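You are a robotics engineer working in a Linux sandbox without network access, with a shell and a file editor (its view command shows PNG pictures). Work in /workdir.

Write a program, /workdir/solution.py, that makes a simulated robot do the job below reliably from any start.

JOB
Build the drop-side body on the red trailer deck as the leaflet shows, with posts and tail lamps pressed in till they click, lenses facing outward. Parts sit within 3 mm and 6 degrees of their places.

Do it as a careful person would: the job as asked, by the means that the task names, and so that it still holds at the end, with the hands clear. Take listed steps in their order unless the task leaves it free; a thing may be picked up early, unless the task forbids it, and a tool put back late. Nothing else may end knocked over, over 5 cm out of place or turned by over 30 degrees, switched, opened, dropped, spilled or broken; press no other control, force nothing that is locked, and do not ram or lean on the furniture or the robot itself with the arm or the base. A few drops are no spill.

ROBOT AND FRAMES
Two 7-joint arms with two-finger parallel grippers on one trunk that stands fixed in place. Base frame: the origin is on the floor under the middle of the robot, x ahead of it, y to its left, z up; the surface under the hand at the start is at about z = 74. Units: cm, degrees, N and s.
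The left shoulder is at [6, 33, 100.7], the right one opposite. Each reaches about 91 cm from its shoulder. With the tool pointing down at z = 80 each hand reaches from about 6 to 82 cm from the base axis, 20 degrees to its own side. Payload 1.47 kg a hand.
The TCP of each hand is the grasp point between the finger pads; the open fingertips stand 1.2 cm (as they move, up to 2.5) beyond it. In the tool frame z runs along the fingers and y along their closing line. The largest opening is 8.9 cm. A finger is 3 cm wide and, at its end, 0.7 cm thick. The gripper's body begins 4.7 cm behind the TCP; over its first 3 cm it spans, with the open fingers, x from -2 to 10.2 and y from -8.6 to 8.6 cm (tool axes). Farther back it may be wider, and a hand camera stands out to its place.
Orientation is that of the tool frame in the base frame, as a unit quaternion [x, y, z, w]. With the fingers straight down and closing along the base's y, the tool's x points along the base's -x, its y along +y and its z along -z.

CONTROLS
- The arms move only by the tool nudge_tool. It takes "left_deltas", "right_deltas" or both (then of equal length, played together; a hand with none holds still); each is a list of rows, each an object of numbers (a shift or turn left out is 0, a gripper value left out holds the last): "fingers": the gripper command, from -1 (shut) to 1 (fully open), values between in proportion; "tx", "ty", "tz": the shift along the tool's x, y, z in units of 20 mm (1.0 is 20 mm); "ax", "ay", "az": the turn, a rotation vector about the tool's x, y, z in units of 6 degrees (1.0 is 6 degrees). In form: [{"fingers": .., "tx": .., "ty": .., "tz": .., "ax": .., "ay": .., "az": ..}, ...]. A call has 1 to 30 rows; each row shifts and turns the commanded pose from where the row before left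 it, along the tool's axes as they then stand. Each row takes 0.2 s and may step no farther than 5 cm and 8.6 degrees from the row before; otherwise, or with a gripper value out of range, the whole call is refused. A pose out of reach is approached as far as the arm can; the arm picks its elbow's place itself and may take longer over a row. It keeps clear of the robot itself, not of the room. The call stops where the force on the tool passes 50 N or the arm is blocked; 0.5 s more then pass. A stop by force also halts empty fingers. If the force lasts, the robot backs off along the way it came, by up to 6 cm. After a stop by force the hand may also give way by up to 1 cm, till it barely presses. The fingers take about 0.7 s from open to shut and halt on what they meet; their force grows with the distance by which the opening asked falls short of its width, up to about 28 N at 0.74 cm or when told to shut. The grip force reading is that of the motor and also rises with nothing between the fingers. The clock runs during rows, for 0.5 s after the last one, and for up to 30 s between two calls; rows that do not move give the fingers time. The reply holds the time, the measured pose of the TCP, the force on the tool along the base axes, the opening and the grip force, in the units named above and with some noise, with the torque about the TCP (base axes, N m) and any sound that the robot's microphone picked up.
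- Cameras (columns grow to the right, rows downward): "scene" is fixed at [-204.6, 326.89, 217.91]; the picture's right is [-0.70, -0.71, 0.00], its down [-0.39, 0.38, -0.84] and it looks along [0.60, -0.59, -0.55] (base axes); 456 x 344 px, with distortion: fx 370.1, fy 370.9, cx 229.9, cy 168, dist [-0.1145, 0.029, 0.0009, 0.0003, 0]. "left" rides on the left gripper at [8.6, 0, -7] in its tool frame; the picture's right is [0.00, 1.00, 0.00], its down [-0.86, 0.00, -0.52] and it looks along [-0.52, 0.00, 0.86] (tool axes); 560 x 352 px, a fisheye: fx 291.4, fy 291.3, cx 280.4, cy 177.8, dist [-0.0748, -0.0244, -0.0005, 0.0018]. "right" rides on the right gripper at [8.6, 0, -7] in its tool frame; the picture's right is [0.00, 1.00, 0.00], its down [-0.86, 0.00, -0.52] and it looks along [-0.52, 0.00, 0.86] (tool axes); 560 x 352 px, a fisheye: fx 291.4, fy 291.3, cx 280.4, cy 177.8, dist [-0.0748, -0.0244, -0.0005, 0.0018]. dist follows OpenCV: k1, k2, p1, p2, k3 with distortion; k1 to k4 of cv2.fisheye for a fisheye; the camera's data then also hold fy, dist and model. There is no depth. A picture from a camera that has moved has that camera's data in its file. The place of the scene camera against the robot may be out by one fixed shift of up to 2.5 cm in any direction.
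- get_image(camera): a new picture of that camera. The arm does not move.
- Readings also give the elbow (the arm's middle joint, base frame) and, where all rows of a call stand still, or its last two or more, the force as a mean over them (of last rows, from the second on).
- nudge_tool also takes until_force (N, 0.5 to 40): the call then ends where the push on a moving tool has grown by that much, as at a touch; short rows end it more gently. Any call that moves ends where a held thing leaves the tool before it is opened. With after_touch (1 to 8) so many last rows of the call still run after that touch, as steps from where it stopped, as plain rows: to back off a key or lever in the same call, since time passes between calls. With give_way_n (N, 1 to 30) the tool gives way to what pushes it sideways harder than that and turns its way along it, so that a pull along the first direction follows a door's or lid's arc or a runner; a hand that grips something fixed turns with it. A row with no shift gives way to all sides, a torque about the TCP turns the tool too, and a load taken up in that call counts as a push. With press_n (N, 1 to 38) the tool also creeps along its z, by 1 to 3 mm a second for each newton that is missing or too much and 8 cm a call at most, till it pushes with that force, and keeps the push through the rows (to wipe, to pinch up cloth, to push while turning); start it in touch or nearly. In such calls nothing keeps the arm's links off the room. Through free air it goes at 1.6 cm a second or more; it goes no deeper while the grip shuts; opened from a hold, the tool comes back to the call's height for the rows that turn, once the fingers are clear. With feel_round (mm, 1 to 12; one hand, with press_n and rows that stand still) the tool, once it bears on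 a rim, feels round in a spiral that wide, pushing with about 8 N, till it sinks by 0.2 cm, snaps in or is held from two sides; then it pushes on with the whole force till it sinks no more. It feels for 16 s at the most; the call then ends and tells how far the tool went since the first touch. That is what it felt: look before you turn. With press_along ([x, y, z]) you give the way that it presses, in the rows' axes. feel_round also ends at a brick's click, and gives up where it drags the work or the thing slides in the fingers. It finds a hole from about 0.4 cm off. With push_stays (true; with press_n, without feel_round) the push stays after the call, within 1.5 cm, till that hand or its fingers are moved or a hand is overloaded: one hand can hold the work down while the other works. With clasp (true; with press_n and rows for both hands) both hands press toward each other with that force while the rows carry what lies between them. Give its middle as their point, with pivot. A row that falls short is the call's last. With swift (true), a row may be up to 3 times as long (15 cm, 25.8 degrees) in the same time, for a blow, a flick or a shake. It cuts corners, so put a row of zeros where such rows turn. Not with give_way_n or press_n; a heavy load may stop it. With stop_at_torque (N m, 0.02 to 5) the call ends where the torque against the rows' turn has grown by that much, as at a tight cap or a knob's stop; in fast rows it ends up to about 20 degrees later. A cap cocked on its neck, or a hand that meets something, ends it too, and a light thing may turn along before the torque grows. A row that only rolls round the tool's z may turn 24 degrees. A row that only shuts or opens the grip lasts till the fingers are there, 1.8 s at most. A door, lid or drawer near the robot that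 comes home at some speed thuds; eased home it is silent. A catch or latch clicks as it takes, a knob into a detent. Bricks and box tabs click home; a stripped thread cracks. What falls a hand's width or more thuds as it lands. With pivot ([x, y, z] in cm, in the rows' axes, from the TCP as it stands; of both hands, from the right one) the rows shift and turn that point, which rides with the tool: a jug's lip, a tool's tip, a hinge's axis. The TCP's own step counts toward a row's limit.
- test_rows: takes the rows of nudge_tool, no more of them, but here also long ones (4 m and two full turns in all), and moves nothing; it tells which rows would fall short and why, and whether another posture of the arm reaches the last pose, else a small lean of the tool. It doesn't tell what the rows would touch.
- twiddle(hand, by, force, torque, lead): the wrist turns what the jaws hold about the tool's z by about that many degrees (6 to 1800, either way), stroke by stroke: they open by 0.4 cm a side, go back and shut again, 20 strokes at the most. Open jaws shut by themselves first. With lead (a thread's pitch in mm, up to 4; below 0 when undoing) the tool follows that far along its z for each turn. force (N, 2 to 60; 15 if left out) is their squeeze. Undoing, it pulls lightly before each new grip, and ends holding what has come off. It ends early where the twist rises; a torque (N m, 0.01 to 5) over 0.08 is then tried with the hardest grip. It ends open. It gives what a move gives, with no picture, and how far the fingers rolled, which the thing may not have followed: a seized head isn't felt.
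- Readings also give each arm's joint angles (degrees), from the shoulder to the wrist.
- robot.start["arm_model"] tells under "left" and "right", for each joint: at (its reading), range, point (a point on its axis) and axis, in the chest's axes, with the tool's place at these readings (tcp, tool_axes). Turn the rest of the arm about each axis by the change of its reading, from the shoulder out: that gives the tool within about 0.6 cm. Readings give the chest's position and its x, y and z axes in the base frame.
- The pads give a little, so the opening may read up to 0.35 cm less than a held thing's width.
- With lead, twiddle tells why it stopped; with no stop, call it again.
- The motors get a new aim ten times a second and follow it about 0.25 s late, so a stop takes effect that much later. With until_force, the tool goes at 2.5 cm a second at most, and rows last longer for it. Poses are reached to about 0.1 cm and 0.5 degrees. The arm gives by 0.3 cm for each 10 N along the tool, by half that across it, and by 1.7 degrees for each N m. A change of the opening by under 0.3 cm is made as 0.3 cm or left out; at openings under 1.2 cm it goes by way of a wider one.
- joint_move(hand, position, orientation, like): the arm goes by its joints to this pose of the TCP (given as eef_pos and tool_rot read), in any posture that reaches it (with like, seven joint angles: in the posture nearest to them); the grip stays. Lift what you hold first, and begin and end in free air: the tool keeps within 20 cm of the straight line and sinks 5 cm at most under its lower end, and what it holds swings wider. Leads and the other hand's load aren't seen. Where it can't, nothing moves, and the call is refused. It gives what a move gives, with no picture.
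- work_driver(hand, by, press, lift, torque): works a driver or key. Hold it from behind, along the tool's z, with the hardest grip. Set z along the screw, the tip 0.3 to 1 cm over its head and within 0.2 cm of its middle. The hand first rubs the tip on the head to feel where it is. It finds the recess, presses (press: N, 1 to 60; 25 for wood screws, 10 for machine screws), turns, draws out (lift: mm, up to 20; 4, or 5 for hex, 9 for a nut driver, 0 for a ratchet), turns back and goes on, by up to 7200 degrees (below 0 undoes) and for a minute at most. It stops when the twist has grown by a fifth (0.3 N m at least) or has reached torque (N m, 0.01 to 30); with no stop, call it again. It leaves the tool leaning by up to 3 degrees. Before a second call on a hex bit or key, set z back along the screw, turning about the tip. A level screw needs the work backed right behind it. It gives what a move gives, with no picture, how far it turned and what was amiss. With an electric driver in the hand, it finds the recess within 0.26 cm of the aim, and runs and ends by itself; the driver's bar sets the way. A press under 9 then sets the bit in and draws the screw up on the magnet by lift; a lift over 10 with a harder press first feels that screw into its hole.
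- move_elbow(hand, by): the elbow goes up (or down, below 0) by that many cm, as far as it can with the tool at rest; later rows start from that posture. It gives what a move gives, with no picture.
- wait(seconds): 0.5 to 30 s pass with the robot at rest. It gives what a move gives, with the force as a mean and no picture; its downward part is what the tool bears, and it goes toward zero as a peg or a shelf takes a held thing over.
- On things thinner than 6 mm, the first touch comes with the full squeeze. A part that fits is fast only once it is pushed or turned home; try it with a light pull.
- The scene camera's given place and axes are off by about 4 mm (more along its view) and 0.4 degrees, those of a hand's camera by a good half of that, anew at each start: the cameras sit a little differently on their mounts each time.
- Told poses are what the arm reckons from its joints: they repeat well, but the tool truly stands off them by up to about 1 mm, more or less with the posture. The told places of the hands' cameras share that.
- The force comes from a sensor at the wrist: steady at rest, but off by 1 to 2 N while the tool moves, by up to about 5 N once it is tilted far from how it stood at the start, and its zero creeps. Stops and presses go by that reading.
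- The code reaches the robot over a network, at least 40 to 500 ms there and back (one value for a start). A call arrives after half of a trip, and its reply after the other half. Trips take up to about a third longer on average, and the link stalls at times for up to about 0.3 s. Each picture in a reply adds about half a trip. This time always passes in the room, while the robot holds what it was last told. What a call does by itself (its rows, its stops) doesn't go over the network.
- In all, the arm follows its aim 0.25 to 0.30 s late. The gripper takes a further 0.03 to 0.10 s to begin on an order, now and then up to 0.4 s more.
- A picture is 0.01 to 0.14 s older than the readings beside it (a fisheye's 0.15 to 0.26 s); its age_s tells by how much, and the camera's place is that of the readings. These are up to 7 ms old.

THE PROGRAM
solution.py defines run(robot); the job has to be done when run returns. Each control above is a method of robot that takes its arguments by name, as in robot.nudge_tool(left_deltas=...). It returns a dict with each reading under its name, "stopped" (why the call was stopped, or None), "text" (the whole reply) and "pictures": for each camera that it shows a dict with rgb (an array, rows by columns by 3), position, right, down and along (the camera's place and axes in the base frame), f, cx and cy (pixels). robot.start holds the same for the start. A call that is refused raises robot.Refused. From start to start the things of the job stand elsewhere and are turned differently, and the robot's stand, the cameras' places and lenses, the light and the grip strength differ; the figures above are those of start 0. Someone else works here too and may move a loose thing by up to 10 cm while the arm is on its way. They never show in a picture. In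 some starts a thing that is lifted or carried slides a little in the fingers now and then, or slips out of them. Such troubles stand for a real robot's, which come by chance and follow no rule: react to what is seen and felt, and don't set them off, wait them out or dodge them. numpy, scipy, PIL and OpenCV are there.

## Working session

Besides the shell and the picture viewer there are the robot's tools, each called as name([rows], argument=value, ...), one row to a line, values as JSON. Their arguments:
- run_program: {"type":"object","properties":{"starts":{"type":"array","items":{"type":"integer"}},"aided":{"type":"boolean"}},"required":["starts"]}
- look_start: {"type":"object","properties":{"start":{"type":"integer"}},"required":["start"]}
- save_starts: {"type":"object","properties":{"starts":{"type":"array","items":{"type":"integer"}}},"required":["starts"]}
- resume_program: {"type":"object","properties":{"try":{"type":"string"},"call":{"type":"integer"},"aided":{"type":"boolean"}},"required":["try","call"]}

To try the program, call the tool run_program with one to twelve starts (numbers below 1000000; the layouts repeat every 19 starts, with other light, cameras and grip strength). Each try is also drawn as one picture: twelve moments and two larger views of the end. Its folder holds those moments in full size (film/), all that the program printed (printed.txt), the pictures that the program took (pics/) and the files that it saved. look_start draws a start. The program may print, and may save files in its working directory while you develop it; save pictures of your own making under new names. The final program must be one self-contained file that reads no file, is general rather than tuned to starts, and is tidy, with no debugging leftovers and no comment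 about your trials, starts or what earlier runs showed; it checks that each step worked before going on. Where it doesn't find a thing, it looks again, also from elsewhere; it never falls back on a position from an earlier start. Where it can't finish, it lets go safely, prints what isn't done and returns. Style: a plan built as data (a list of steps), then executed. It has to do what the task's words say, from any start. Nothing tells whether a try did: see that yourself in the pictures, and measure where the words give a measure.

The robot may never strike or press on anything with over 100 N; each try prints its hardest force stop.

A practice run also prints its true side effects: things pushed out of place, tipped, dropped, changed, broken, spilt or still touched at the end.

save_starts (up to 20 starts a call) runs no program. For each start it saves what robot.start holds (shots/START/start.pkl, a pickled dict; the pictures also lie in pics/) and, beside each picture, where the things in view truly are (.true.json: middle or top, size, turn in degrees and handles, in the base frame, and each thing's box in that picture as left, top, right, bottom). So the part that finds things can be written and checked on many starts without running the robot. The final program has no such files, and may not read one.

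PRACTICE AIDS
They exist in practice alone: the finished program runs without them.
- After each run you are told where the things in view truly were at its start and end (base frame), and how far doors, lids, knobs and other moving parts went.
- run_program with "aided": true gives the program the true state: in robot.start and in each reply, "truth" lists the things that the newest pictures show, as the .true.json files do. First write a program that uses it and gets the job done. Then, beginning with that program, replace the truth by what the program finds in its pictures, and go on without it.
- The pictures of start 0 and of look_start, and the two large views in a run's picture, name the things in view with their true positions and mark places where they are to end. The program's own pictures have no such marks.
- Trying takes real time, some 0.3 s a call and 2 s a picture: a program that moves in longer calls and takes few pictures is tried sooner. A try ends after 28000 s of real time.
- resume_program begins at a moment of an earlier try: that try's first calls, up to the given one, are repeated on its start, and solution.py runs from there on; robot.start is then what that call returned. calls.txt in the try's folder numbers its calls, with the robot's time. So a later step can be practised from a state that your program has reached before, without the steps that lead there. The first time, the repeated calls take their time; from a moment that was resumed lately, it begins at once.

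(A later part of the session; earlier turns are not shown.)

View /workdir/v/a.png

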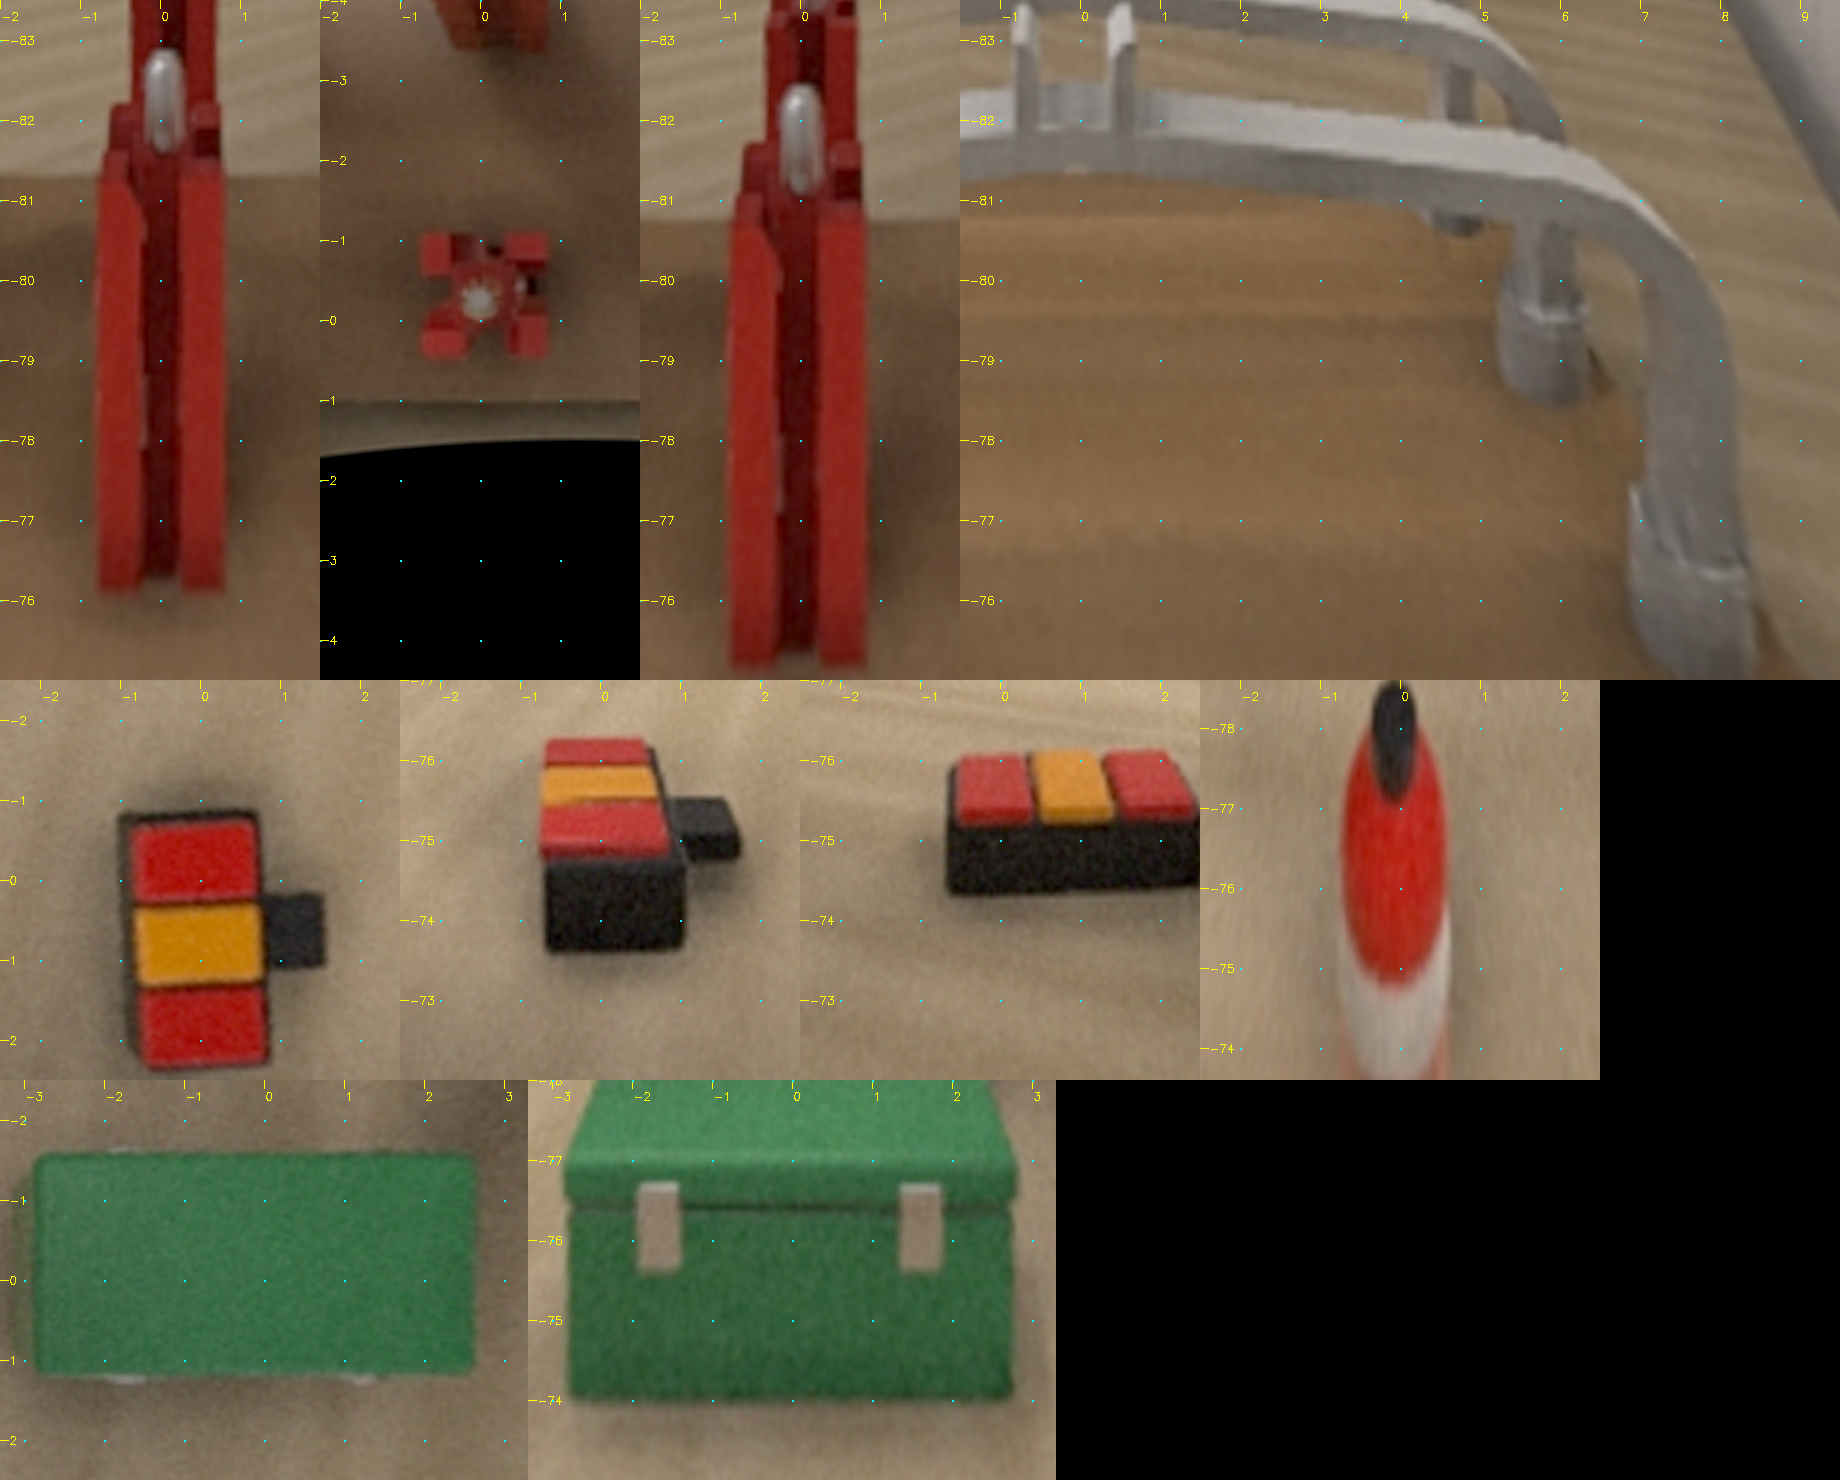

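```bash
cd /workdir; ls . src dev runs shots | head -120; cat src/10_geometry.py
```

```text
.:
dev
mont.py
pics
runs
shots
solution.py
src
start0
v

dev:
base0.py
cal3.pkl
ex1.py
ex2.py
ex3.py
ex4.py
kin0.py
lib.py
reach.py
t1.py
t2.py
und.py

runs:
002_start3
003_start3
004_start3
005_start3
006_start3
007_start3
008_start3

shots:
0
1
10
11
12
13
14
15
16
17
18
2
3
4
5
6
7
8
9

src:
10_geometry.py
30_vision.py
"""Builds the drop-side body on the trailer deck, step by step as the leaflet shows.

Lengths are in cm, angles in degrees, forces in N.  A pose is a 4 x 4 matrix.
"""
import itertools
from dataclasses import dataclass, field

import cv2
import numpy as np
from scipy.spatial.transform import Rotation

HANDS = ("left", "right")
TABLE_Z = 74.0
UP = np.array([0.0, 0.0, 1.0])


# ---------------------------------------------------------------- poses

def pose(position=(0, 0, 0), rotation=None):
    T = np.eye(4)
    T[:3, 3] = position
    if rotation is not None:
        T[:3, :3] = rotation
    return T


def shift(x=0.0, y=0.0, z=0.0):
    return pose((x, y, z))


def rotation_of(vector):
    """The rotation matrix of a rotation vector in degrees."""
    return cv2.Rodrigues(np.radians(np.asarray(vector, float)))[0]


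def vector_of(rotation):
    """The rotation vector, in degrees, of a rotation matrix or a pose."""
    return Rotation.from_matrix(rotation[:3, :3]).as_rotvec(degrees=True)


def turn(x=0.0, y=0.0, z=0.0):
    return pose(rotation=rotation_of((x, y, z)))


def twist(six):
    return pose(six[:3], rotation_of(six[3:]))


def six_of(T):
    return np.r_[T[:3, 3], vector_of(T)]


def inverse(T):
    return pose(-T[:3, :3].T @ T[:3, 3], T[:3, :3].T)


def carry(T, points):
    return np.asarray(points, float) @ T[:3, :3].T + T[:3, 3]


def moved(T, by):
    """The pose T shifted along the base axes."""
    return pose(by) @ T


def unit(v):
    return v / (np.linalg.norm(v, axis=-1, keepdims=True) + 1e-12)


def distance(A, B):
    return float(np.linalg.norm(A[:3, 3] - B[:3, 3]))


def angle_between(A, B):
    cosine = (np.trace(A[:3, :3].T @ B[:3, :3]) - 1) / 2
    return float(np.degrees(np.arccos(np.clip(cosine, -1, 1))))


def heading(T):
    return float(np.degrees(np.arctan2(T[1, 0], T[0, 0])))


def between(A, B, share):
    """The pose a share of the way from A to B."""
    rotation = A[:3, :3] @ rotation_of(share * vector_of(A[:3, :3].T @ B[:3, :3]))
    return pose(A[:3, 3] + share * (B[:3, 3] - A[:3, 3]), rotation)


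# ---------------------------------------------------------------- solids

(WOOD, BROWN, RED, AMBER, YELLOW, GREEN, BLUE, GREY, WHITE, BLACK, HOLE, STEEL, ANY) = range(13)


def block(colour, x, y, z, frame=None):
    """A box between the given bounds; a single number stands for minus and plus that much."""
    bounds = np.array([(-b, b) if np.isscalar(b) else b for b in (x, y, z)], float)
    centre = pose(bounds.mean(axis=1))
    return (centre if frame is None else frame @ centre), np.ptp(bounds, axis=1) / 2, colour, False


def rod(colour, radius, z, frame=None):
    """A cylinder along the z axis of its frame."""
    return block(colour, radius, radius, z, frame)[:3] + (True,)


class Solids:
    """A set of boxes and cylinders, each with a frame, half sizes and a colour."""

    def __init__(self, frames, halves, colours, rounds):
        self.frames, self.halves, self.colours, self.rounds = frames, halves, colours, rounds

    @classmethod
    def of(cls, pieces):
        return cls(*(np.array(column) for column in zip(*pieces)))

    @classmethod
    def join(cls, sets):
        columns = ("frames", "halves", "colours", "rounds")
        return cls(*(np.concatenate([getattr(s, c) for s in sets]) for c in columns))

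    def at(self, T):
        return Solids(T @ self.frames, self.halves, self.colours, self.rounds)

    def subset(self, which):
        return Solids(self.frames[which], self.halves[which], self.colours[which], self.rounds[which])

    def gaps(self, points):
        """The signed distance of each point from each solid."""
        local = np.abs((points[None] - self.frames[:, None, :3, 3]) @ self.frames[:, :3, :3])
        if self.rounds.any():
            local[self.rounds, :, 0] = np.hypot(local[self.rounds, :, 0], local[self.rounds, :, 1])
            local[self.rounds, :, 1] = -1e3
        over = local - self.halves[:, None]
        outside = np.maximum(over, 0)
        return np.sqrt(np.einsum("ijk,ijk->ij", outside, outside)) + np.minimum(over.max(axis=2), 0)

    def cast(self, origin, rays):
        """For each unit ray from the origin: the range, colour and normal of what it meets first."""
        offset = self.frames[:, :3, 3] - origin
        radius = np.linalg.norm(self.halves, axis=1)
        along = rays @ offset.T
        ray, solid = np.nonzero(((offset ** 2).sum(axis=1) - along ** 2 < radius ** 2) & (along > -radius))
        axes, half, is_round = self.frames[solid, :3, :3], self.halves[solid], self.rounds[solid]
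        start = -np.einsum("nij,ni->nj", axes, offset[solid])
        way = np.einsum("nij,ni->nj", axes, rays[ray])
        way[np.abs(way) < 1e-9] = 1e-9
        enter, leave = (-np.sign(way) * half - start) / way, (np.sign(way) * half - start) / way
        s, w = start[is_round, :2], way[is_round, :2]
        a, b = (w * w).sum(axis=1), (s * w).sum(axis=1)
        root = b * b - a * ((s * s).sum(axis=1) - half[is_round, 0] ** 2)
        spread = np.where(root > 0, np.sqrt(np.abs(root)), -1.0)
        enter[is_round, :2], leave[is_round, :2] = ((-b - spread) / a)[:, None], ((-b + spread) / a)[:, None]
        near = enter.max(axis=1)
        hits = np.nonzero((near < leave.min(axis=1)) & (near > 0))[0]
        hits = hits[np.argsort(-near[hits])]
        face = enter[hits].argmax(axis=1)
        normal = -np.sign(way[hits]) * np.eye(3)[face]
        curved = is_round[hits] & (face < 2)
        normal[curved] = unit((start[hits] + near[hits, None] * way[hits])[curved] * (1, 1, 0))
        ranges, colours, normals = np.full(len(rays), 1e4), np.full(len(rays), ANY), np.zeros((len(rays), 3))
        ranges[ray[hits]] = near[hits]
        colours[ray[hits]] = self.colours[solid[hits]]
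        normals[ray[hits]] = np.einsum("nij,nj->ni", axes[hits], normal)
        return ranges, colours, normals


def spaced(half, step):
    """The middles of equal pieces, about a step long, of the span from -half to half."""
    count = max(1, int(round(2 * half / step)))
    return (np.arange(count) + 0.5) * 2 * half / count - half


class Shape:
    """The model of one thing: its solids, and points sampled along their edges and over their faces."""

    def __init__(self, pieces, step=0.15):
        self.solids, self.step = Solids.of(pieces), step
        edges, faces = [], []
        for frame, half, colour, is_round in pieces:
            sampler = self._sample_rod if is_round else self._sample_box
            edge, face = sampler(half)
            edges.append(np.c_[carry(frame, edge[:, :3]), edge[:, 3:6] @ frame[:3, :3].T, edge[:, 6]])
            faces.append(np.c_[carry(frame, face[:, :3]), face[:, 3:6] @ frame[:3, :3].T, face[:, 6],
                               np.full(len(face), colour)])
        edges, faces = np.vstack(edges), np.vstack(faces)
        edges = edges[(self.solids.gaps(edges[:, :3]).min(axis=0) > -0.01) | (edges[:, 6] > 0)]
        faces = faces[self.solids.gaps(faces[:, :3] + 0.004 * faces[:, 3:6]).min(axis=0) > 0]
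        self.edge_points, self.edge_ways, self.edge_radii = edges[:, :3], edges[:, 3:6], edges[:, 6]
        self.face_points, self.face_normals = faces[:, :3], faces[:, 3:6]
        self.face_areas, self.face_colours = faces[:, 6], faces[:, 7].astype(int)
        self.hull = edges[edges[:, 6] == 0, :3]
        self.low, self.high = self.hull.min(axis=0), self.hull.max(axis=0)

    def _sample_box(self, half):
        edges, faces = [], []
        for a, b, c in ((0, 1, 2), (1, 2, 0), (2, 0, 1)):
            for along, sb, sc in itertools.product(spaced(half[a], self.step), (-1, 1), (-1, 1)):
                row = np.zeros(7)
                row[[a, b, c, 3 + a]] = along, sb * half[b], sc * half[c], 1
                edges.append(row)
            us, vs = spaced(half[b], 2.5 * self.step), spaced(half[c], 2.5 * self.step)
            area = 4 * half[b] * half[c] / (len(us) * len(vs))
            for side, u, v in itertools.product((-1, 1), us, vs):
                row = np.zeros(7)
                row[[a, b, c, 3 + a, 6]] = side * half[a], u, v, side, area
                faces.append(row)
        return np.array(edges), np.array(faces)

    def _sample_rod(self, half):
        radius, length = half[0], half[2]
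        edges = [(0, 0, z, 0, 0, 1, radius) for z in spaced(length, self.step)]
        angles = spaced(np.pi, min(self.step / radius, 0.6))
        edges += [(radius * np.cos(a), radius * np.sin(a), z, -np.sin(a), np.cos(a), 0, 0)
                  for a in angles for z in (-length, length)]
        heights, around = spaced(length, 2.5 * self.step), spaced(np.pi, 0.8)
        area = 4 * np.pi * radius * length / (len(heights) * len(around))
        faces = [(radius * np.cos(a), radius * np.sin(a), z, np.cos(a), np.sin(a), 0, area)
                 for a in around for z in heights]
        faces += [(0.6 * radius * np.cos(a), 0.6 * radius * np.sin(a), side * length, 0, 0, side,
                   np.pi * radius ** 2 / len(around)) for a in around for side in (-1, 1)]
        return np.array(edges, float), np.array(faces, float)
```

```bash
cd /workdir; cat src/30_vision.py; cat dev/lib.py; cat dev/t1.py; cat dev/kin0.py; cat dev/base0.py
```

```text
# ---------------------------------------------------------------- pictures

# For each colour: its log(R/G) and log(B/G), their spreads, and its least and greatest brightness
# against the table's.
PALETTE = {
    WOOD: (0.19, -0.29, 0.07, 0.10, 0.25, 3.0),
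    BROWN: (0.36, -0.38, 0.10, 0.13, 0.15, 3.0),
    RED: (1.25, -0.08, 0.35, 0.17, 0.20, 3.0),
    AMBER: (0.50, -1.50, 0.17, 0.55, 0.55, 3.0),
    YELLOW: (0.22, -1.50, 0.11, 0.55, 0.45, 3.0),
    GREEN: (-0.75, -0.50, 0.30, 0.16, 0.20, 3.0),
    BLUE: (-0.50, 0.58, 0.22, 0.22, 0.20, 3.0),
    GREY: (-0.01, 0.00, 0.06, 0.07, 0.33, 3.0),
    WHITE: (0.02, -0.04, 0.05, 0.07, 0.65, 9.0),
    BLACK: (0.05, -0.05, 0.16, 0.16, 0.00, 0.40),
}
TABLE_TINT = np.array([1.21, 1.0, 0.75])


class View:
    """One picture of a hand camera, with the pose of the tool from which it was taken."""

    def __init__(self, hand, picture, tool, mount, balance):
        self.hand, self.tool, self.mount = hand, tool, mount
        self.focal = np.array([picture["f"], picture["fy"]])
        self.centre = np.array([picture["cx"], picture["cy"]])
        self.dist = np.asarray(picture["dist"], float)
        self.image = (picture["rgb"] * balance).astype(np.float32)
        self.scene = None
        self._likeness = None

    @property
    def camera(self):
        return self.tool @ self.mount

    def _stretch(self, angle):
        return 1 + np.polyval(np.r_[self.dist[::-1], 0], angle * angle)

    def pixels(self, points):
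        """Where points of the base frame lie in the picture, and whether they lie well inside it."""
        local = carry(inverse(self.camera), points)
        radius = np.hypot(local[..., 0], local[..., 1]) + 1e-9
        angle = np.arctan2(radius, local[..., 2])
        pixels = self.centre + self.focal * local[..., :2] * (angle * self._stretch(angle) / radius)[..., None]
        height, width = self.image.shape[:2]
        inside = (angle < 1.03) & (pixels > 4).all(axis=-1) & (pixels < (width - 5, height - 5)).all(axis=-1)
        return pixels, inside

    def rays(self, pixels):
        """The unit directions, in the base frame, in which these pixels look."""
        flat = (pixels - self.centre) / self.focal
        bent = np.linalg.norm(flat, axis=-1) + 1e-9
        angle = bent.copy()
        for _ in range(10):
            angle = bent / self._stretch(angle)
        local = np.concatenate([flat * (np.sin(angle) / bent)[..., None], np.cos(angle)[..., None]], axis=-1)
        return local @ self.camera[:3, :3].T

    @property
    def likeness(self):
        """For each colour, a map of how well each pixel agrees with it, from 0 to 1."""
        if self._likeness is None:
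            smooth = cv2.GaussianBlur(self.image, (0, 0), 0.9)
            logs = np.log(smooth + 6)
            a, b = logs[..., 0] - logs[..., 1], logs[..., 2] - logs[..., 1]
            value = smooth.max(axis=2)
            wood = (np.abs(a - 0.19) < 0.1) & (np.abs(b + 0.29) < 0.12) & (value > 45)
            level = float(np.median(value[wood])) if wood.sum() > 2000 else 120.0
            grain = (2.0 / (smooth.mean(axis=2) + 6)) ** 2
            maps = np.empty((ANY + 1,) + a.shape, np.float32)
            for colour, (a0, b0, sa, sb, darkest, brightest) in PALETTE.items():
                off = (a - a0) ** 2 / (sa * sa + grain) + (b - b0) ** 2 / (sb * sb + grain)
                lit = np.clip((value / level - darkest) / 0.1 + 1, 0, 1)
                lit *= np.clip((brightest - value / level) / 0.15 + 1, 0, 1)
                maps[colour] = lit / (1 + (off / 4) ** 2)
            maps[HOLE] = np.clip((0.75 - value / level) / 0.3, 0, 1)
            maps[STEEL] = np.maximum(maps[GREY], maps[WHITE])
            maps[ANY] = 0.6
            self._likeness = maps
        return self._likeness

    def agreement(self, colours, pixels):
        height, width = self.image.shape[:2]
        column = np.clip(np.rint(pixels[..., 0]).astype(int), 0, width - 1)
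        row = np.clip(np.rint(pixels[..., 1]).astype(int), 0, height - 1)
        return self.likeness[colours, row, column]


@dataclass
class Edges:
    """The points of a model's edges that a view should show, with the colours on their two sides."""
    points: np.ndarray
    ways: np.ndarray
    before: np.ndarray
    after: np.ndarray
    weights: np.ndarray


def expected_edges(view, shape, T, others):
    """The edges of a shape at pose T that the view shows clear of other edges."""
    eye, focal = view.camera[:3, 3], view.focal[0]
    points, ways = carry(T, shape.edge_points), shape.edge_ways @ T[:3, :3].T
    on_axis = shape.edge_radii > 0
    outward = unit(np.cross(points - eye, ways))[on_axis] * shape.edge_radii[on_axis, None]
    points = np.vstack([points[~on_axis], points[on_axis] + outward, points[on_axis] - outward])
    ways = np.vstack([ways[~on_axis], ways[on_axis], ways[on_axis]])
    ranges = np.linalg.norm(points - eye, axis=1)
    rays = (points - eye) / ranges[:, None]
    across = np.cross(rays, ways)
    length = focal * shape.step * np.linalg.norm(across, axis=1) / ranges
    stride = np.maximum(1, (3.0 / (length + 1e-6)).astype(int))
    keep = view.pixels(points)[1] & (np.arange(len(points)) // 4 % stride == 0) & (stride < 12)
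    scene = Solids.join([shape.solids.at(T), others])
    keep[keep] = scene.cast(eye, rays[keep])[0] > ranges[keep] - 0.06
    points, ways, rays, across = points[keep], ways[keep], rays[keep], unit(across[keep])
    sides = [scene.cast(eye, unit(rays + offset / focal * across))[1:] for offset in (-2.6, -0.4, 0.4, 2.6)]
    (c0, n0), (c1, n1), (c2, n2), (c3, n3) = sides
    flat = ((n0 * n1).sum(axis=1) > 0.9) & ((n2 * n3).sum(axis=1) > 0.9)
    crease = (c1 == c2) & ((n1 * n2).sum(axis=1) < 0.5) & flat & ~np.isin(c1, (BLACK, HOLE, STEEL, ANY))
    alike = np.isin(c1, (BLACK, HOLE)) & np.isin(c2, (BLACK, HOLE))
    good = (c0 == c1) & (c2 == c3) & ((c1 != c2) | crease) & ~alike
    weights = np.minimum(length * stride, 5.0)[keep] / 5.0 * np.where(crease, 0.4, 1.0)
    back = inverse(T)
    return Edges(carry(back, points[good]), ways[good] @ T[:3, :3], c1[good], c2[good], weights[good])


def match_edges(view, edges, T, reach):
    """Looks across each expected edge for the real one, up to reach pixels off.

    Returns the rays to the edges found, and how much each is to be trusted (0 to 1).
    """
    points, ways = carry(T, edges.points), edges.ways @ T[:3, :3].T
    pixels = view.pixels(points)[0]
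    along = unit(view.pixels(points + 0.01 * ways)[0] - pixels)
    across = np.c_[-along[:, 1], along[:, 0]]
    steps = np.arange(-2 * int(reach) - 6, 2 * int(reach) + 7) / 2
    line = (pixels[:, None] + steps[None, :, None] * across[:, None]).astype(np.float32)
    profile = sum(cv2.remap(view.image, line + (offset * along[:, None]).astype(np.float32), None,
                            cv2.INTER_LINEAR, borderMode=cv2.BORDER_REPLICATE) for offset in (-1.5, 0, 1.5)) / 3
    jump = (profile[:, 8:-4] + profile[:, 9:-3] - profile[:, 4:-8] - profile[:, 3:-9]) / 2
    level = (profile[:, 8:-4] + profile[:, 4:-8]).mean(axis=2) / 2 + 25
    shade = jump.mean(axis=2, keepdims=True)
    strength = np.sqrt(shade[..., 0] ** 2 + ((jump - shade) ** 2).sum(axis=2)) / level
    fits = ((0.15 + view.agreement(edges.before[:, None], line[:, 1:-11]))
            * (0.15 + view.agreement(edges.after[:, None], line[:, 11:-1]))) / 1.3
    peak = np.zeros(strength.shape, bool)
    peak[:, 1:-1] = (strength[:, 1:-1] >= strength[:, :-2]) & (strength[:, 1:-1] > strength[:, 2:])
    worth = peak * fits * np.clip((strength - 0.05) / 0.2, 0, 1)
    best = (worth * np.exp(-0.7 * (steps[6:-6] / reach) ** 2)).argmax(axis=1)
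    rows = np.arange(len(best))
    window = profile[rows[:, None], best[:, None] + np.arange(1, 12)]
    low, high = window[:, :2].mean(axis=1), window[:, -2:].mean(axis=1)
    share = np.einsum("nkc,nc->nk", window[:, 1:-1] - low[:, None], high - low)
    share /= ((high - low) ** 2).sum(axis=1)[:, None] + 1e-6
    offset = steps[6:-6][best] + np.clip(0.5 * (0.5 - share).sum(axis=1), -1, 1)
    return view.rays(pixels + offset[:, None] * across), np.sqrt(worth[rows, best])


def edge_errors(view, edges, T, rays):
    """The misfit of each edge in pixels, and its gradient for a shift of the edge's point."""
    points = carry(T, edges.points)
    offsets = points - view.camera[:3, 3]
    slope = unit(np.cross(rays, edges.ways @ T[:3, :3].T)) * view.focal[0]
    slope /= np.linalg.norm(offsets, axis=1)[:, None]
    return (slope * offsets).sum(axis=1), slope, points


def twist_slopes(frame, slope, points):
    """The gradient of the misfits for a twist of the points in the given frame."""
    slope, arm = slope @ frame[:3, :3], carry(inverse(frame), points)
    return np.c_[slope, np.radians(np.cross(arm, slope))]


@dataclass
class Fit:
    T: np.ndarray
    support: float      # the share of the expected edges that were found in place
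    amount: float       # how much edge was expected
    spread: np.ndarray  # the uncertainty left in each of the six freedoms

    def good(self, support=0.45, amount=6.0):
        return self.support >= support and self.amount >= amount


def fit_shape(shape, guess, freedom, sights, reaches=(6, 3, 2), pivot=None):
    """Refines the pose of a shape from its edges.

    sights lists (view, other solids).  freedom gives the spread of the guess along and about the
    axes of pivot, a frame that rides with the shape.
    """
    pivot = np.eye(4) if pivot is None else pivot
    freedom, state = np.maximum(np.asarray(freedom, float), 1e-4), np.zeros(6)
    T, normal, found, amount = guess, np.diag(freedom ** -2), 0.0, 0.0
    for reach in reaches:
        matched = []
        for view, others in sights:
            edges = expected_edges(view, shape, T, others)
            if len(edges.points):
                matched.append((view, edges) + match_edges(view, edges, T, reach))
        for scale in (0.5 * reach, 0.35 * reach, 0.25 * reach):
            normal, pull, found, amount = np.diag(freedom ** -2), -state / freedom ** 2, 0.0, 0.0
            for view, edges, rays, trust in matched:
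                error, slope, points = edge_errors(view, edges, T, rays)
                slopes = twist_slopes(T @ pivot, slope, points)
                weight = edges.weights * trust / (1 + (error / scale) ** 2) ** 2
                normal += slopes.T @ (slopes * weight[:, None])
                pull -= slopes.T @ (weight * error)
                found += float(edges.weights @ (np.minimum(1.5 * trust, 1) * (np.abs(error) < 1.2)))
                amount += float(edges.weights.sum())
            state = state + np.linalg.solve(normal, pull)
            T = guess @ pivot @ twist(state) @ inverse(pivot)
    return Fit(T, found / max(amount, 1e-6), amount, np.sqrt(np.diag(np.linalg.inv(normal))))
import glob,pickle,sys,time,json
sys.path.insert(0,'/workdir/dev')
import und
from und import load,save,grid
def _src(upto):
    return ''.join(open(f).read() for f in sorted(glob.glob('/workdir/src/*.py')) if int(f.split('/')[-1][:2])<=upto)
for _f in sorted(glob.glob('/workdir/src/*.py')): exec(compile(open(_f).read(),_f,'exec'))
np.set_printoptions(precision=3,suppress=True,linewidth=190)
def campose(pic): return pose(pic['position'],Rotation.from_matrix(np.array([pic['right'],pic['down'],pic['along']]).T).as_matrix())
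def toolpose(st,h): return pose(st[h+'_eef_pos'],Rotation.from_quat(st[h+'_tool_rot']).as_matrix())
def told_mount(s,h):
    st=load(f'/workdir/shots/{s}/start.pkl'); return inverse(toolpose(st,h))@campose(st['pictures'][h])
def bal(s,h):
    im=load(f'/workdir/shots/{s}/start.pkl')['pictures'][h]['rgb'][5:200,100:460].reshape(-1,3).astype(float)+1
    a,b=np.log(im[:,0]/im[:,1]),np.log(im[:,2]/im[:,1]); k=(abs(a-.19)<.17)&(abs(b+.29)<.17)&(im[:,1]>50)
    return TABLE_TINT/np.exp([np.median(a[k]),0,np.median(b[k])])
def oldview(run,n,h,s=3,mount=None):
    pic=load(f'/workdir/runs/{run}/snap_{n}.pkl')['pic']; M=told_mount(s,h)
    v=View(h,pic,campose(pic)@inverse(M),M if mount is None else mount,bal(s,h)); v.name=n; return v
def overlay(view,items,s=3,box=None,gain=1.3,reach=None):
    im=cv2.resize(np.clip(view.image*gain,0,255).astype(np.uint8),None,fx=s,fy=s,interpolation=cv2.INTER_CUBIC); allp=[]
    for shape,T,others in items:
        e=expected_edges(view,shape,T,others)
        if not len(e.points): continue
        px=view.pixels(carry(T,e.points))[0]; allp.append(px)
        rays,trust=match_edges(view,e,T,2); err=edge_errors(view,e,T,rays)[0]
        for p,t,r in zip(px,trust,err):
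            c=(0,255,0) if t>.3 and abs(r)<1.2 else (255,0,255)
            x,y=np.rint((p+.5)*s-.5).astype(int); im[y:y+1+(s>3),x:x+1+(s>3)]=c
            if s<=3: im[y:y+2,x:x+2]=c
    if box is not None:
        if len(box)==2:
            c=np.vstack(allp); c=(c.min(0)+c.max(0))/2 if len(allp) else (280,176)
            x=int(np.clip(c[0]-box[0]/2,0,560-box[0])); y=int(np.clip(c[1]-box[1]/2,0,352-box[1])); box=(x,y,x+box[0],y+box[1])
        im=im[int(box[1]*s):int(box[1]*s)+int((box[3]-box[1])*s),int(box[0]*s):int(box[0]*s)+int((box[2]-box[0])*s)]
    im=np.ascontiguousarray(im[::-1,::-1]); cv2.putText(im,str(getattr(view,'name','')),(5,16),0,0.55,(255,255,0),1); return im
def tile(ims,cols,out='/workdir/v/a.png'):
    h=max(i.shape[0] for i in ims); w=max(i.shape[1] for i in ims); M=np.zeros(((len(ims)+cols-1)//cols*h,cols*w,3),np.uint8)
    for k,i in enumerate(ims): M[k//cols*h:k//cols*h+i.shape[0],k%cols*w:k%cols*w+i.shape[1]]=i
    save(out,M)
def rect(view,F,ur,vr,ppc,gamma=1.0):
    a=np.arange(ur[0],ur[1],1/ppc); b=np.arange(vr[0],vr[1],1/ppc)
    P=F[:3,3]+a[None,:,None]*F[:3,0]+b[:,None,None]*F[:3,1]
    m=view.pixels(P)[0].astype(np.float32)
    im=cv2.remap(view.image,m,None,cv2.INTER_CUBIC); im=(255*np.clip(im/255,0,1)**gamma).astype(np.uint8)
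    return grid(im,ur,vr,ppc)
from lib import *
def deck_shape(L=17.05,W=9.1,px=15.17,py=7.2,fw=7.0,rw=8.5,hs=0.5,sx=20.0,sy=5.5):
    p=[block(RED,L,W,(-1.75,0)),block(WOOD,px,py,(0,0.012)),block(GREY,(-22.18,-L),fw,(-1.75,0)),block(GREY,(L,21.18),rw,(-1.75,0))]
    p+=[block(HOLE,hs,hs,(0,0.012),shift(x,y)) for x in(-16,0,16) for y in(-8,8)]
    p+=[block(HOLE,0.26,0.52,(0,0.012),shift(sx,y)) for y in(-sy,sy)]
    return Shape(p,0.2)
TABLE=Solids.of([block(WOOD,(20,110),(-70,130),(70,74))])
FING=Solids.of([block(BLACK,1.6,(4.4,5.8),(-6,1.3)),block(BLACK,1.6,(-5.8,-4.4),(-6,1.3))])
def bundle(shape,T,views,free_view=(0.05,0.05,0.05,0.05,0.05,0.05),rounds=(10,6,3,2,2),verbose=True):
    hands=sorted({v.hand for v in views}); n=6+6*len(hands)+6*len(views)
    sig=np.r_[[1,1,1e-3,1e-3,1e-3,2],np.tile([.2,.2,.4,.25,.25,.25],len(hands)),np.tile(free_view,len(views))]
    x=np.zeros(n); T0=T; M0={v.hand:v.mount for v in views}; tools=[v.tool for v in views]
    for reach in rounds:
        m=[]
        for v in views:
            e=expected_edges(v,shape,T,Solids.join([TABLE,FING.at(v.tool)])); m.append((e,)+match_edges(v,e,T,reach))
        for sc in (.5*reach,.3*reach):
            N=np.diag(sig**-2.); g=-x/sig**2; res=[]
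            for k,(v,(e,rays,tr)) in enumerate(zip(views,m)):
                err,sl,P=edge_errors(v,e,T,rays); J=np.zeros((len(err),n)); J[:,:6]=twist_slopes(T,sl,P)
                i=6+6*hands.index(v.hand); J[:,i:i+6]=-twist_slopes(v.camera,sl,P)
                i=6+6*len(hands)+6*k; J[:,i:i+6]=-twist_slopes(v.tool,sl,P)
                w=e.weights*tr/(1+(err/sc)**2)**2; N+=J.T@(J*w[:,None]); g-=J.T@(w*err); res.append((v,e,err,sl,tr))
            x+=np.linalg.solve(N,g); T=T0@twist(x[:6])
            for k,v in enumerate(views):
                i=6+6*hands.index(v.hand); v.mount=M0[v.hand]@twist(x[i:i+6]); i=6+6*len(hands)+6*k; v.tool=tools[k]@twist(x[i:i+6])
    sd=np.sqrt(np.diag(np.linalg.inv(N)))
    if verbose:
        print('deck',T[:3,3],heading(T))
        for j,h in enumerate(hands): print(h,x[6+6*j:12+6*j],'sd',sd[6+6*j:12+6*j])
        for k,(v,e,err,sl,tr) in enumerate(res):
            ok=(tr>.3)&(abs(err)<1.2); print(v.name,x[6+6*len(hands)+6*k:][:6],len(err),'%.2f rms %.2f'%(ok.mean(),err[ok].std()))
    return T,res
def edge_table(res,T,minn=8):
    rows={}
    for v,e,err,sl,tr in res:
        sl=sl@T[:3,:3]
        for p,w,r,s,t in zip(e.points,e.ways,err,sl,tr):
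            if t<.3 or abs(r)>2: continue
            a=int(np.argmax(abs(w))); k=(a,)+tuple(np.round(np.delete(p,a),2)); rows.setdefault(k,[]).append(np.r_[np.delete(s,a),r])
    for k in sorted(rows):
        A=np.array(rows[k])
        if len(A)<minn: continue
        d=-np.linalg.solve(A[:,:2].T@A[:,:2]+np.eye(2)*50,A[:,:2].T@A[:,2]); print('xyz'[k[0]],np.array(k[1:]),len(A),'->',np.array(k[1:])+d)
if __name__=='__main__':
    t=time.time(); S=deck_shape(); print(time.time()-t,len(S.edge_points),len(S.face_points))
    V=[oldview('005_start3',n,'left') for n in('rear0','rear1','rear2','rear3','rear4','pan1','pan3')]+[oldview('005_start3',n,'right') for n in('front0','front1','front2','side0','top0','bow0')]
    T=shift(44.8,-4.8,78.6)@turn(z=88)@shift(.5)
    t=time.time(); T,res=bundle(S,T,V); print(time.time()-t); edge_table(res,T)
    pickle.dump(({v.hand:v.mount for v in V},T),open('/workdir/dev/cal3.pkl','wb'))
    tile([overlay(v,[(S,T,Solids.join([TABLE,FING.at(v.tool)]))],s=1.6) for v in (V[0],V[8],V[10],V[11])],2)
def rodr(a,th):
    K=np.array([[0,-a[2],a[1]],[a[2],0,-a[0]],[-a[1],a[0],0]])
    return np.eye(3)+np.sin(th)*K+(1-np.cos(th))*(K@K)
class Kin:
    def __init__(s,start,h):
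        m=start['arm_model'][h]; C=np.array(start['chest axes']).T; c=np.array(start['chest position'])
        s.at=np.array(m['at']); s.lim=np.array(m['range']); s.pt=np.array(m['point'])@C.T+c
        ax=np.array(m['axis'])@C.T; s.ax=ax/np.linalg.norm(ax,axis=1)[:,None]
        s.tcp=C@m['tcp']+c; s.R=Rot.from_matrix(C@np.array(m['tool_axes']).T).as_matrix(); s.h=h
    def fk(s,q):
        R=np.eye(3); t=np.zeros(3); P=np.zeros((7,3)); A=np.zeros((7,3))
        for i in range(7):
            P[i]=R@s.pt[i]+t; A[i]=R@s.ax[i]
            Ri=rodr(s.ax[i],np.radians(q[i]-s.at[i])); t=R@(s.pt[i]-Ri@s.pt[i])+t; R=R@Ri
        return R@s.tcp+t,R@s.R,P,A
    def ik(s,p,R,q0,fix=2,it=60):
        q=np.array(q0,float); free=[i for i in range(7) if i!=fix]
        for _ in range(it):
            pc,Rc,P,A=s.fk(q)
            e=np.r_[p-pc,30*Rot.from_matrix(R@Rc.T).as_rotvec()]
            if np.linalg.norm(e)<0.01: 
                q[[0,2,4,6]]=(q[[0,2,4,6]]+180)%360-180
                return q if np.all(q>=s.lim[:,0]+2) and np.all(q<=s.lim[:,1]-2) else None
            J=np.vstack([np.cross(A,pc-P).T,30*A.T])[:,free]
            d=np.degrees(J.T@np.linalg.solve(J@J.T+1.0*np.eye(6),e))
            q[free]+=d*min(1,25/np.abs(d).max())
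            q[3]=max(q[3],24)
        return None
    def best(s,p,R):
        sg=s.ax[0][2]; az=np.degrees(np.arctan2(p[1]-s.pt[0][1],p[0]-s.pt[0][0]))*sg
        best=None
        for j3 in (0,-20,20,-40,40):
            q=s.ik(np.array(p,float),R,[az-j3,20,j3,80,0,60,0])
            if q is not None:
                c=abs(j3)+max(0,abs(q[6])-160)*3
                if best is None or c<best[0]: best=(c,q)
                if c==0: break
        return None if best is None else best[1]
def jmove(b,h,p,R):
    K=Kin(b.r.start,h); q=K.best(p,R)
    if q is None: print('no ik',h,p); return False
    t=b.last['clock']
    try: b.last=b.r.joint_move(hand=h,position=[float(x) for x in p],orientation=[float(x) for x in Rot.from_matrix(R).as_quat()],like=[float(x) for x in q])
    except b.r.Refused as e: print('refused',e); return False
    p2,R2=b.pose(h)
    print('jmove',h,np.round(p,1),'err',np.round(p2-p,2),'%.2f'%np.degrees(Rot.from_matrix(R2.T@R).magnitude()),b.last['stopped'],'%.1f s'%(b.last['clock']-t),np.round(q),np.round(b.last[h+'_joint angles']-q))
    return True
import numpy as np, cv2, pickle, os, time
from scipy.spatial.transform import Rotation as Rot
DOWN=np.diag([-1.,1.,-1.])
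def Rz(d): return Rot.from_euler('z',d,degrees=True).as_matrix()
def Ry(d): return Rot.from_euler('y',d,degrees=True).as_matrix()
def Rx(d): return Rot.from_euler('x',d,degrees=True).as_matrix()
class Bot:
    def __init__(s,robot):
        s.r=robot; s.last=robot.start; s.n=0; s.log=[]
    def pose(s,h):
        return np.array(s.last[h+'_eef_pos']),Rot.from_quat(s.last[h+'_tool_rot']).as_matrix()
    def rows(s,p0,R0,p1,R1,step=4.5,astep=8.0):
        rv=Rot.from_matrix(R0.T@R1).as_rotvec()
        n=max(1,int(np.ceil(max(np.linalg.norm(p1-p0)/step,np.degrees(np.linalg.norm(rv))/astep))))
        out=[]
        for i in range(n):
            Ri=R0@Rot.from_rotvec(rv*i/n).as_matrix()
            t=Ri.T@(p1-p0)/n/2; a=np.degrees(rv)/n/6
            out.append(dict(tx=t[0],ty=t[1],tz=t[2],ax=a[0],ay=a[1],az=a[2]))
        return [{k:float(v) for k,v in r.items()} for r in out]
    def move(s,h,p,R,step=4.5,fingers=None,**kw):
        p0,R0=s.pose(h); rows=s.rows(p0,R0,np.array(p,float),R,step)
        if fingers is not None: rows[0]['fingers']=fingers
        for i in range(0,len(rows),30):
            s.last=s.r.nudge_tool(**{h+'_deltas':rows[i:i+30]},**kw)
        p2,R2=s.pose(h)
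        print('move',h,np.round(p,2),'err',np.round(p2-p,2),'%.2f'%np.degrees(Rot.from_matrix(R2.T@R).magnitude()),s.last['stopped'],s.last['clock'],list(s.last.get('pictures',{})), s.last[h+'_joint angles'])
        return s.last
    def snap(s,h,name):
        r=s.r.get_image(camera=h)
        pic=r['pictures'][h]
        pickle.dump(dict(pic=pic,truth=r.get('truth'),state={k:v for k,v in r.items() if k not in('pictures','truth')},last={k:v for k,v in s.last.items() if k not in('pictures','truth')}),open(f'snap_{name}.pkl','wb'))
        return pic
CAM=np.array([8.6,0,-7.])
```

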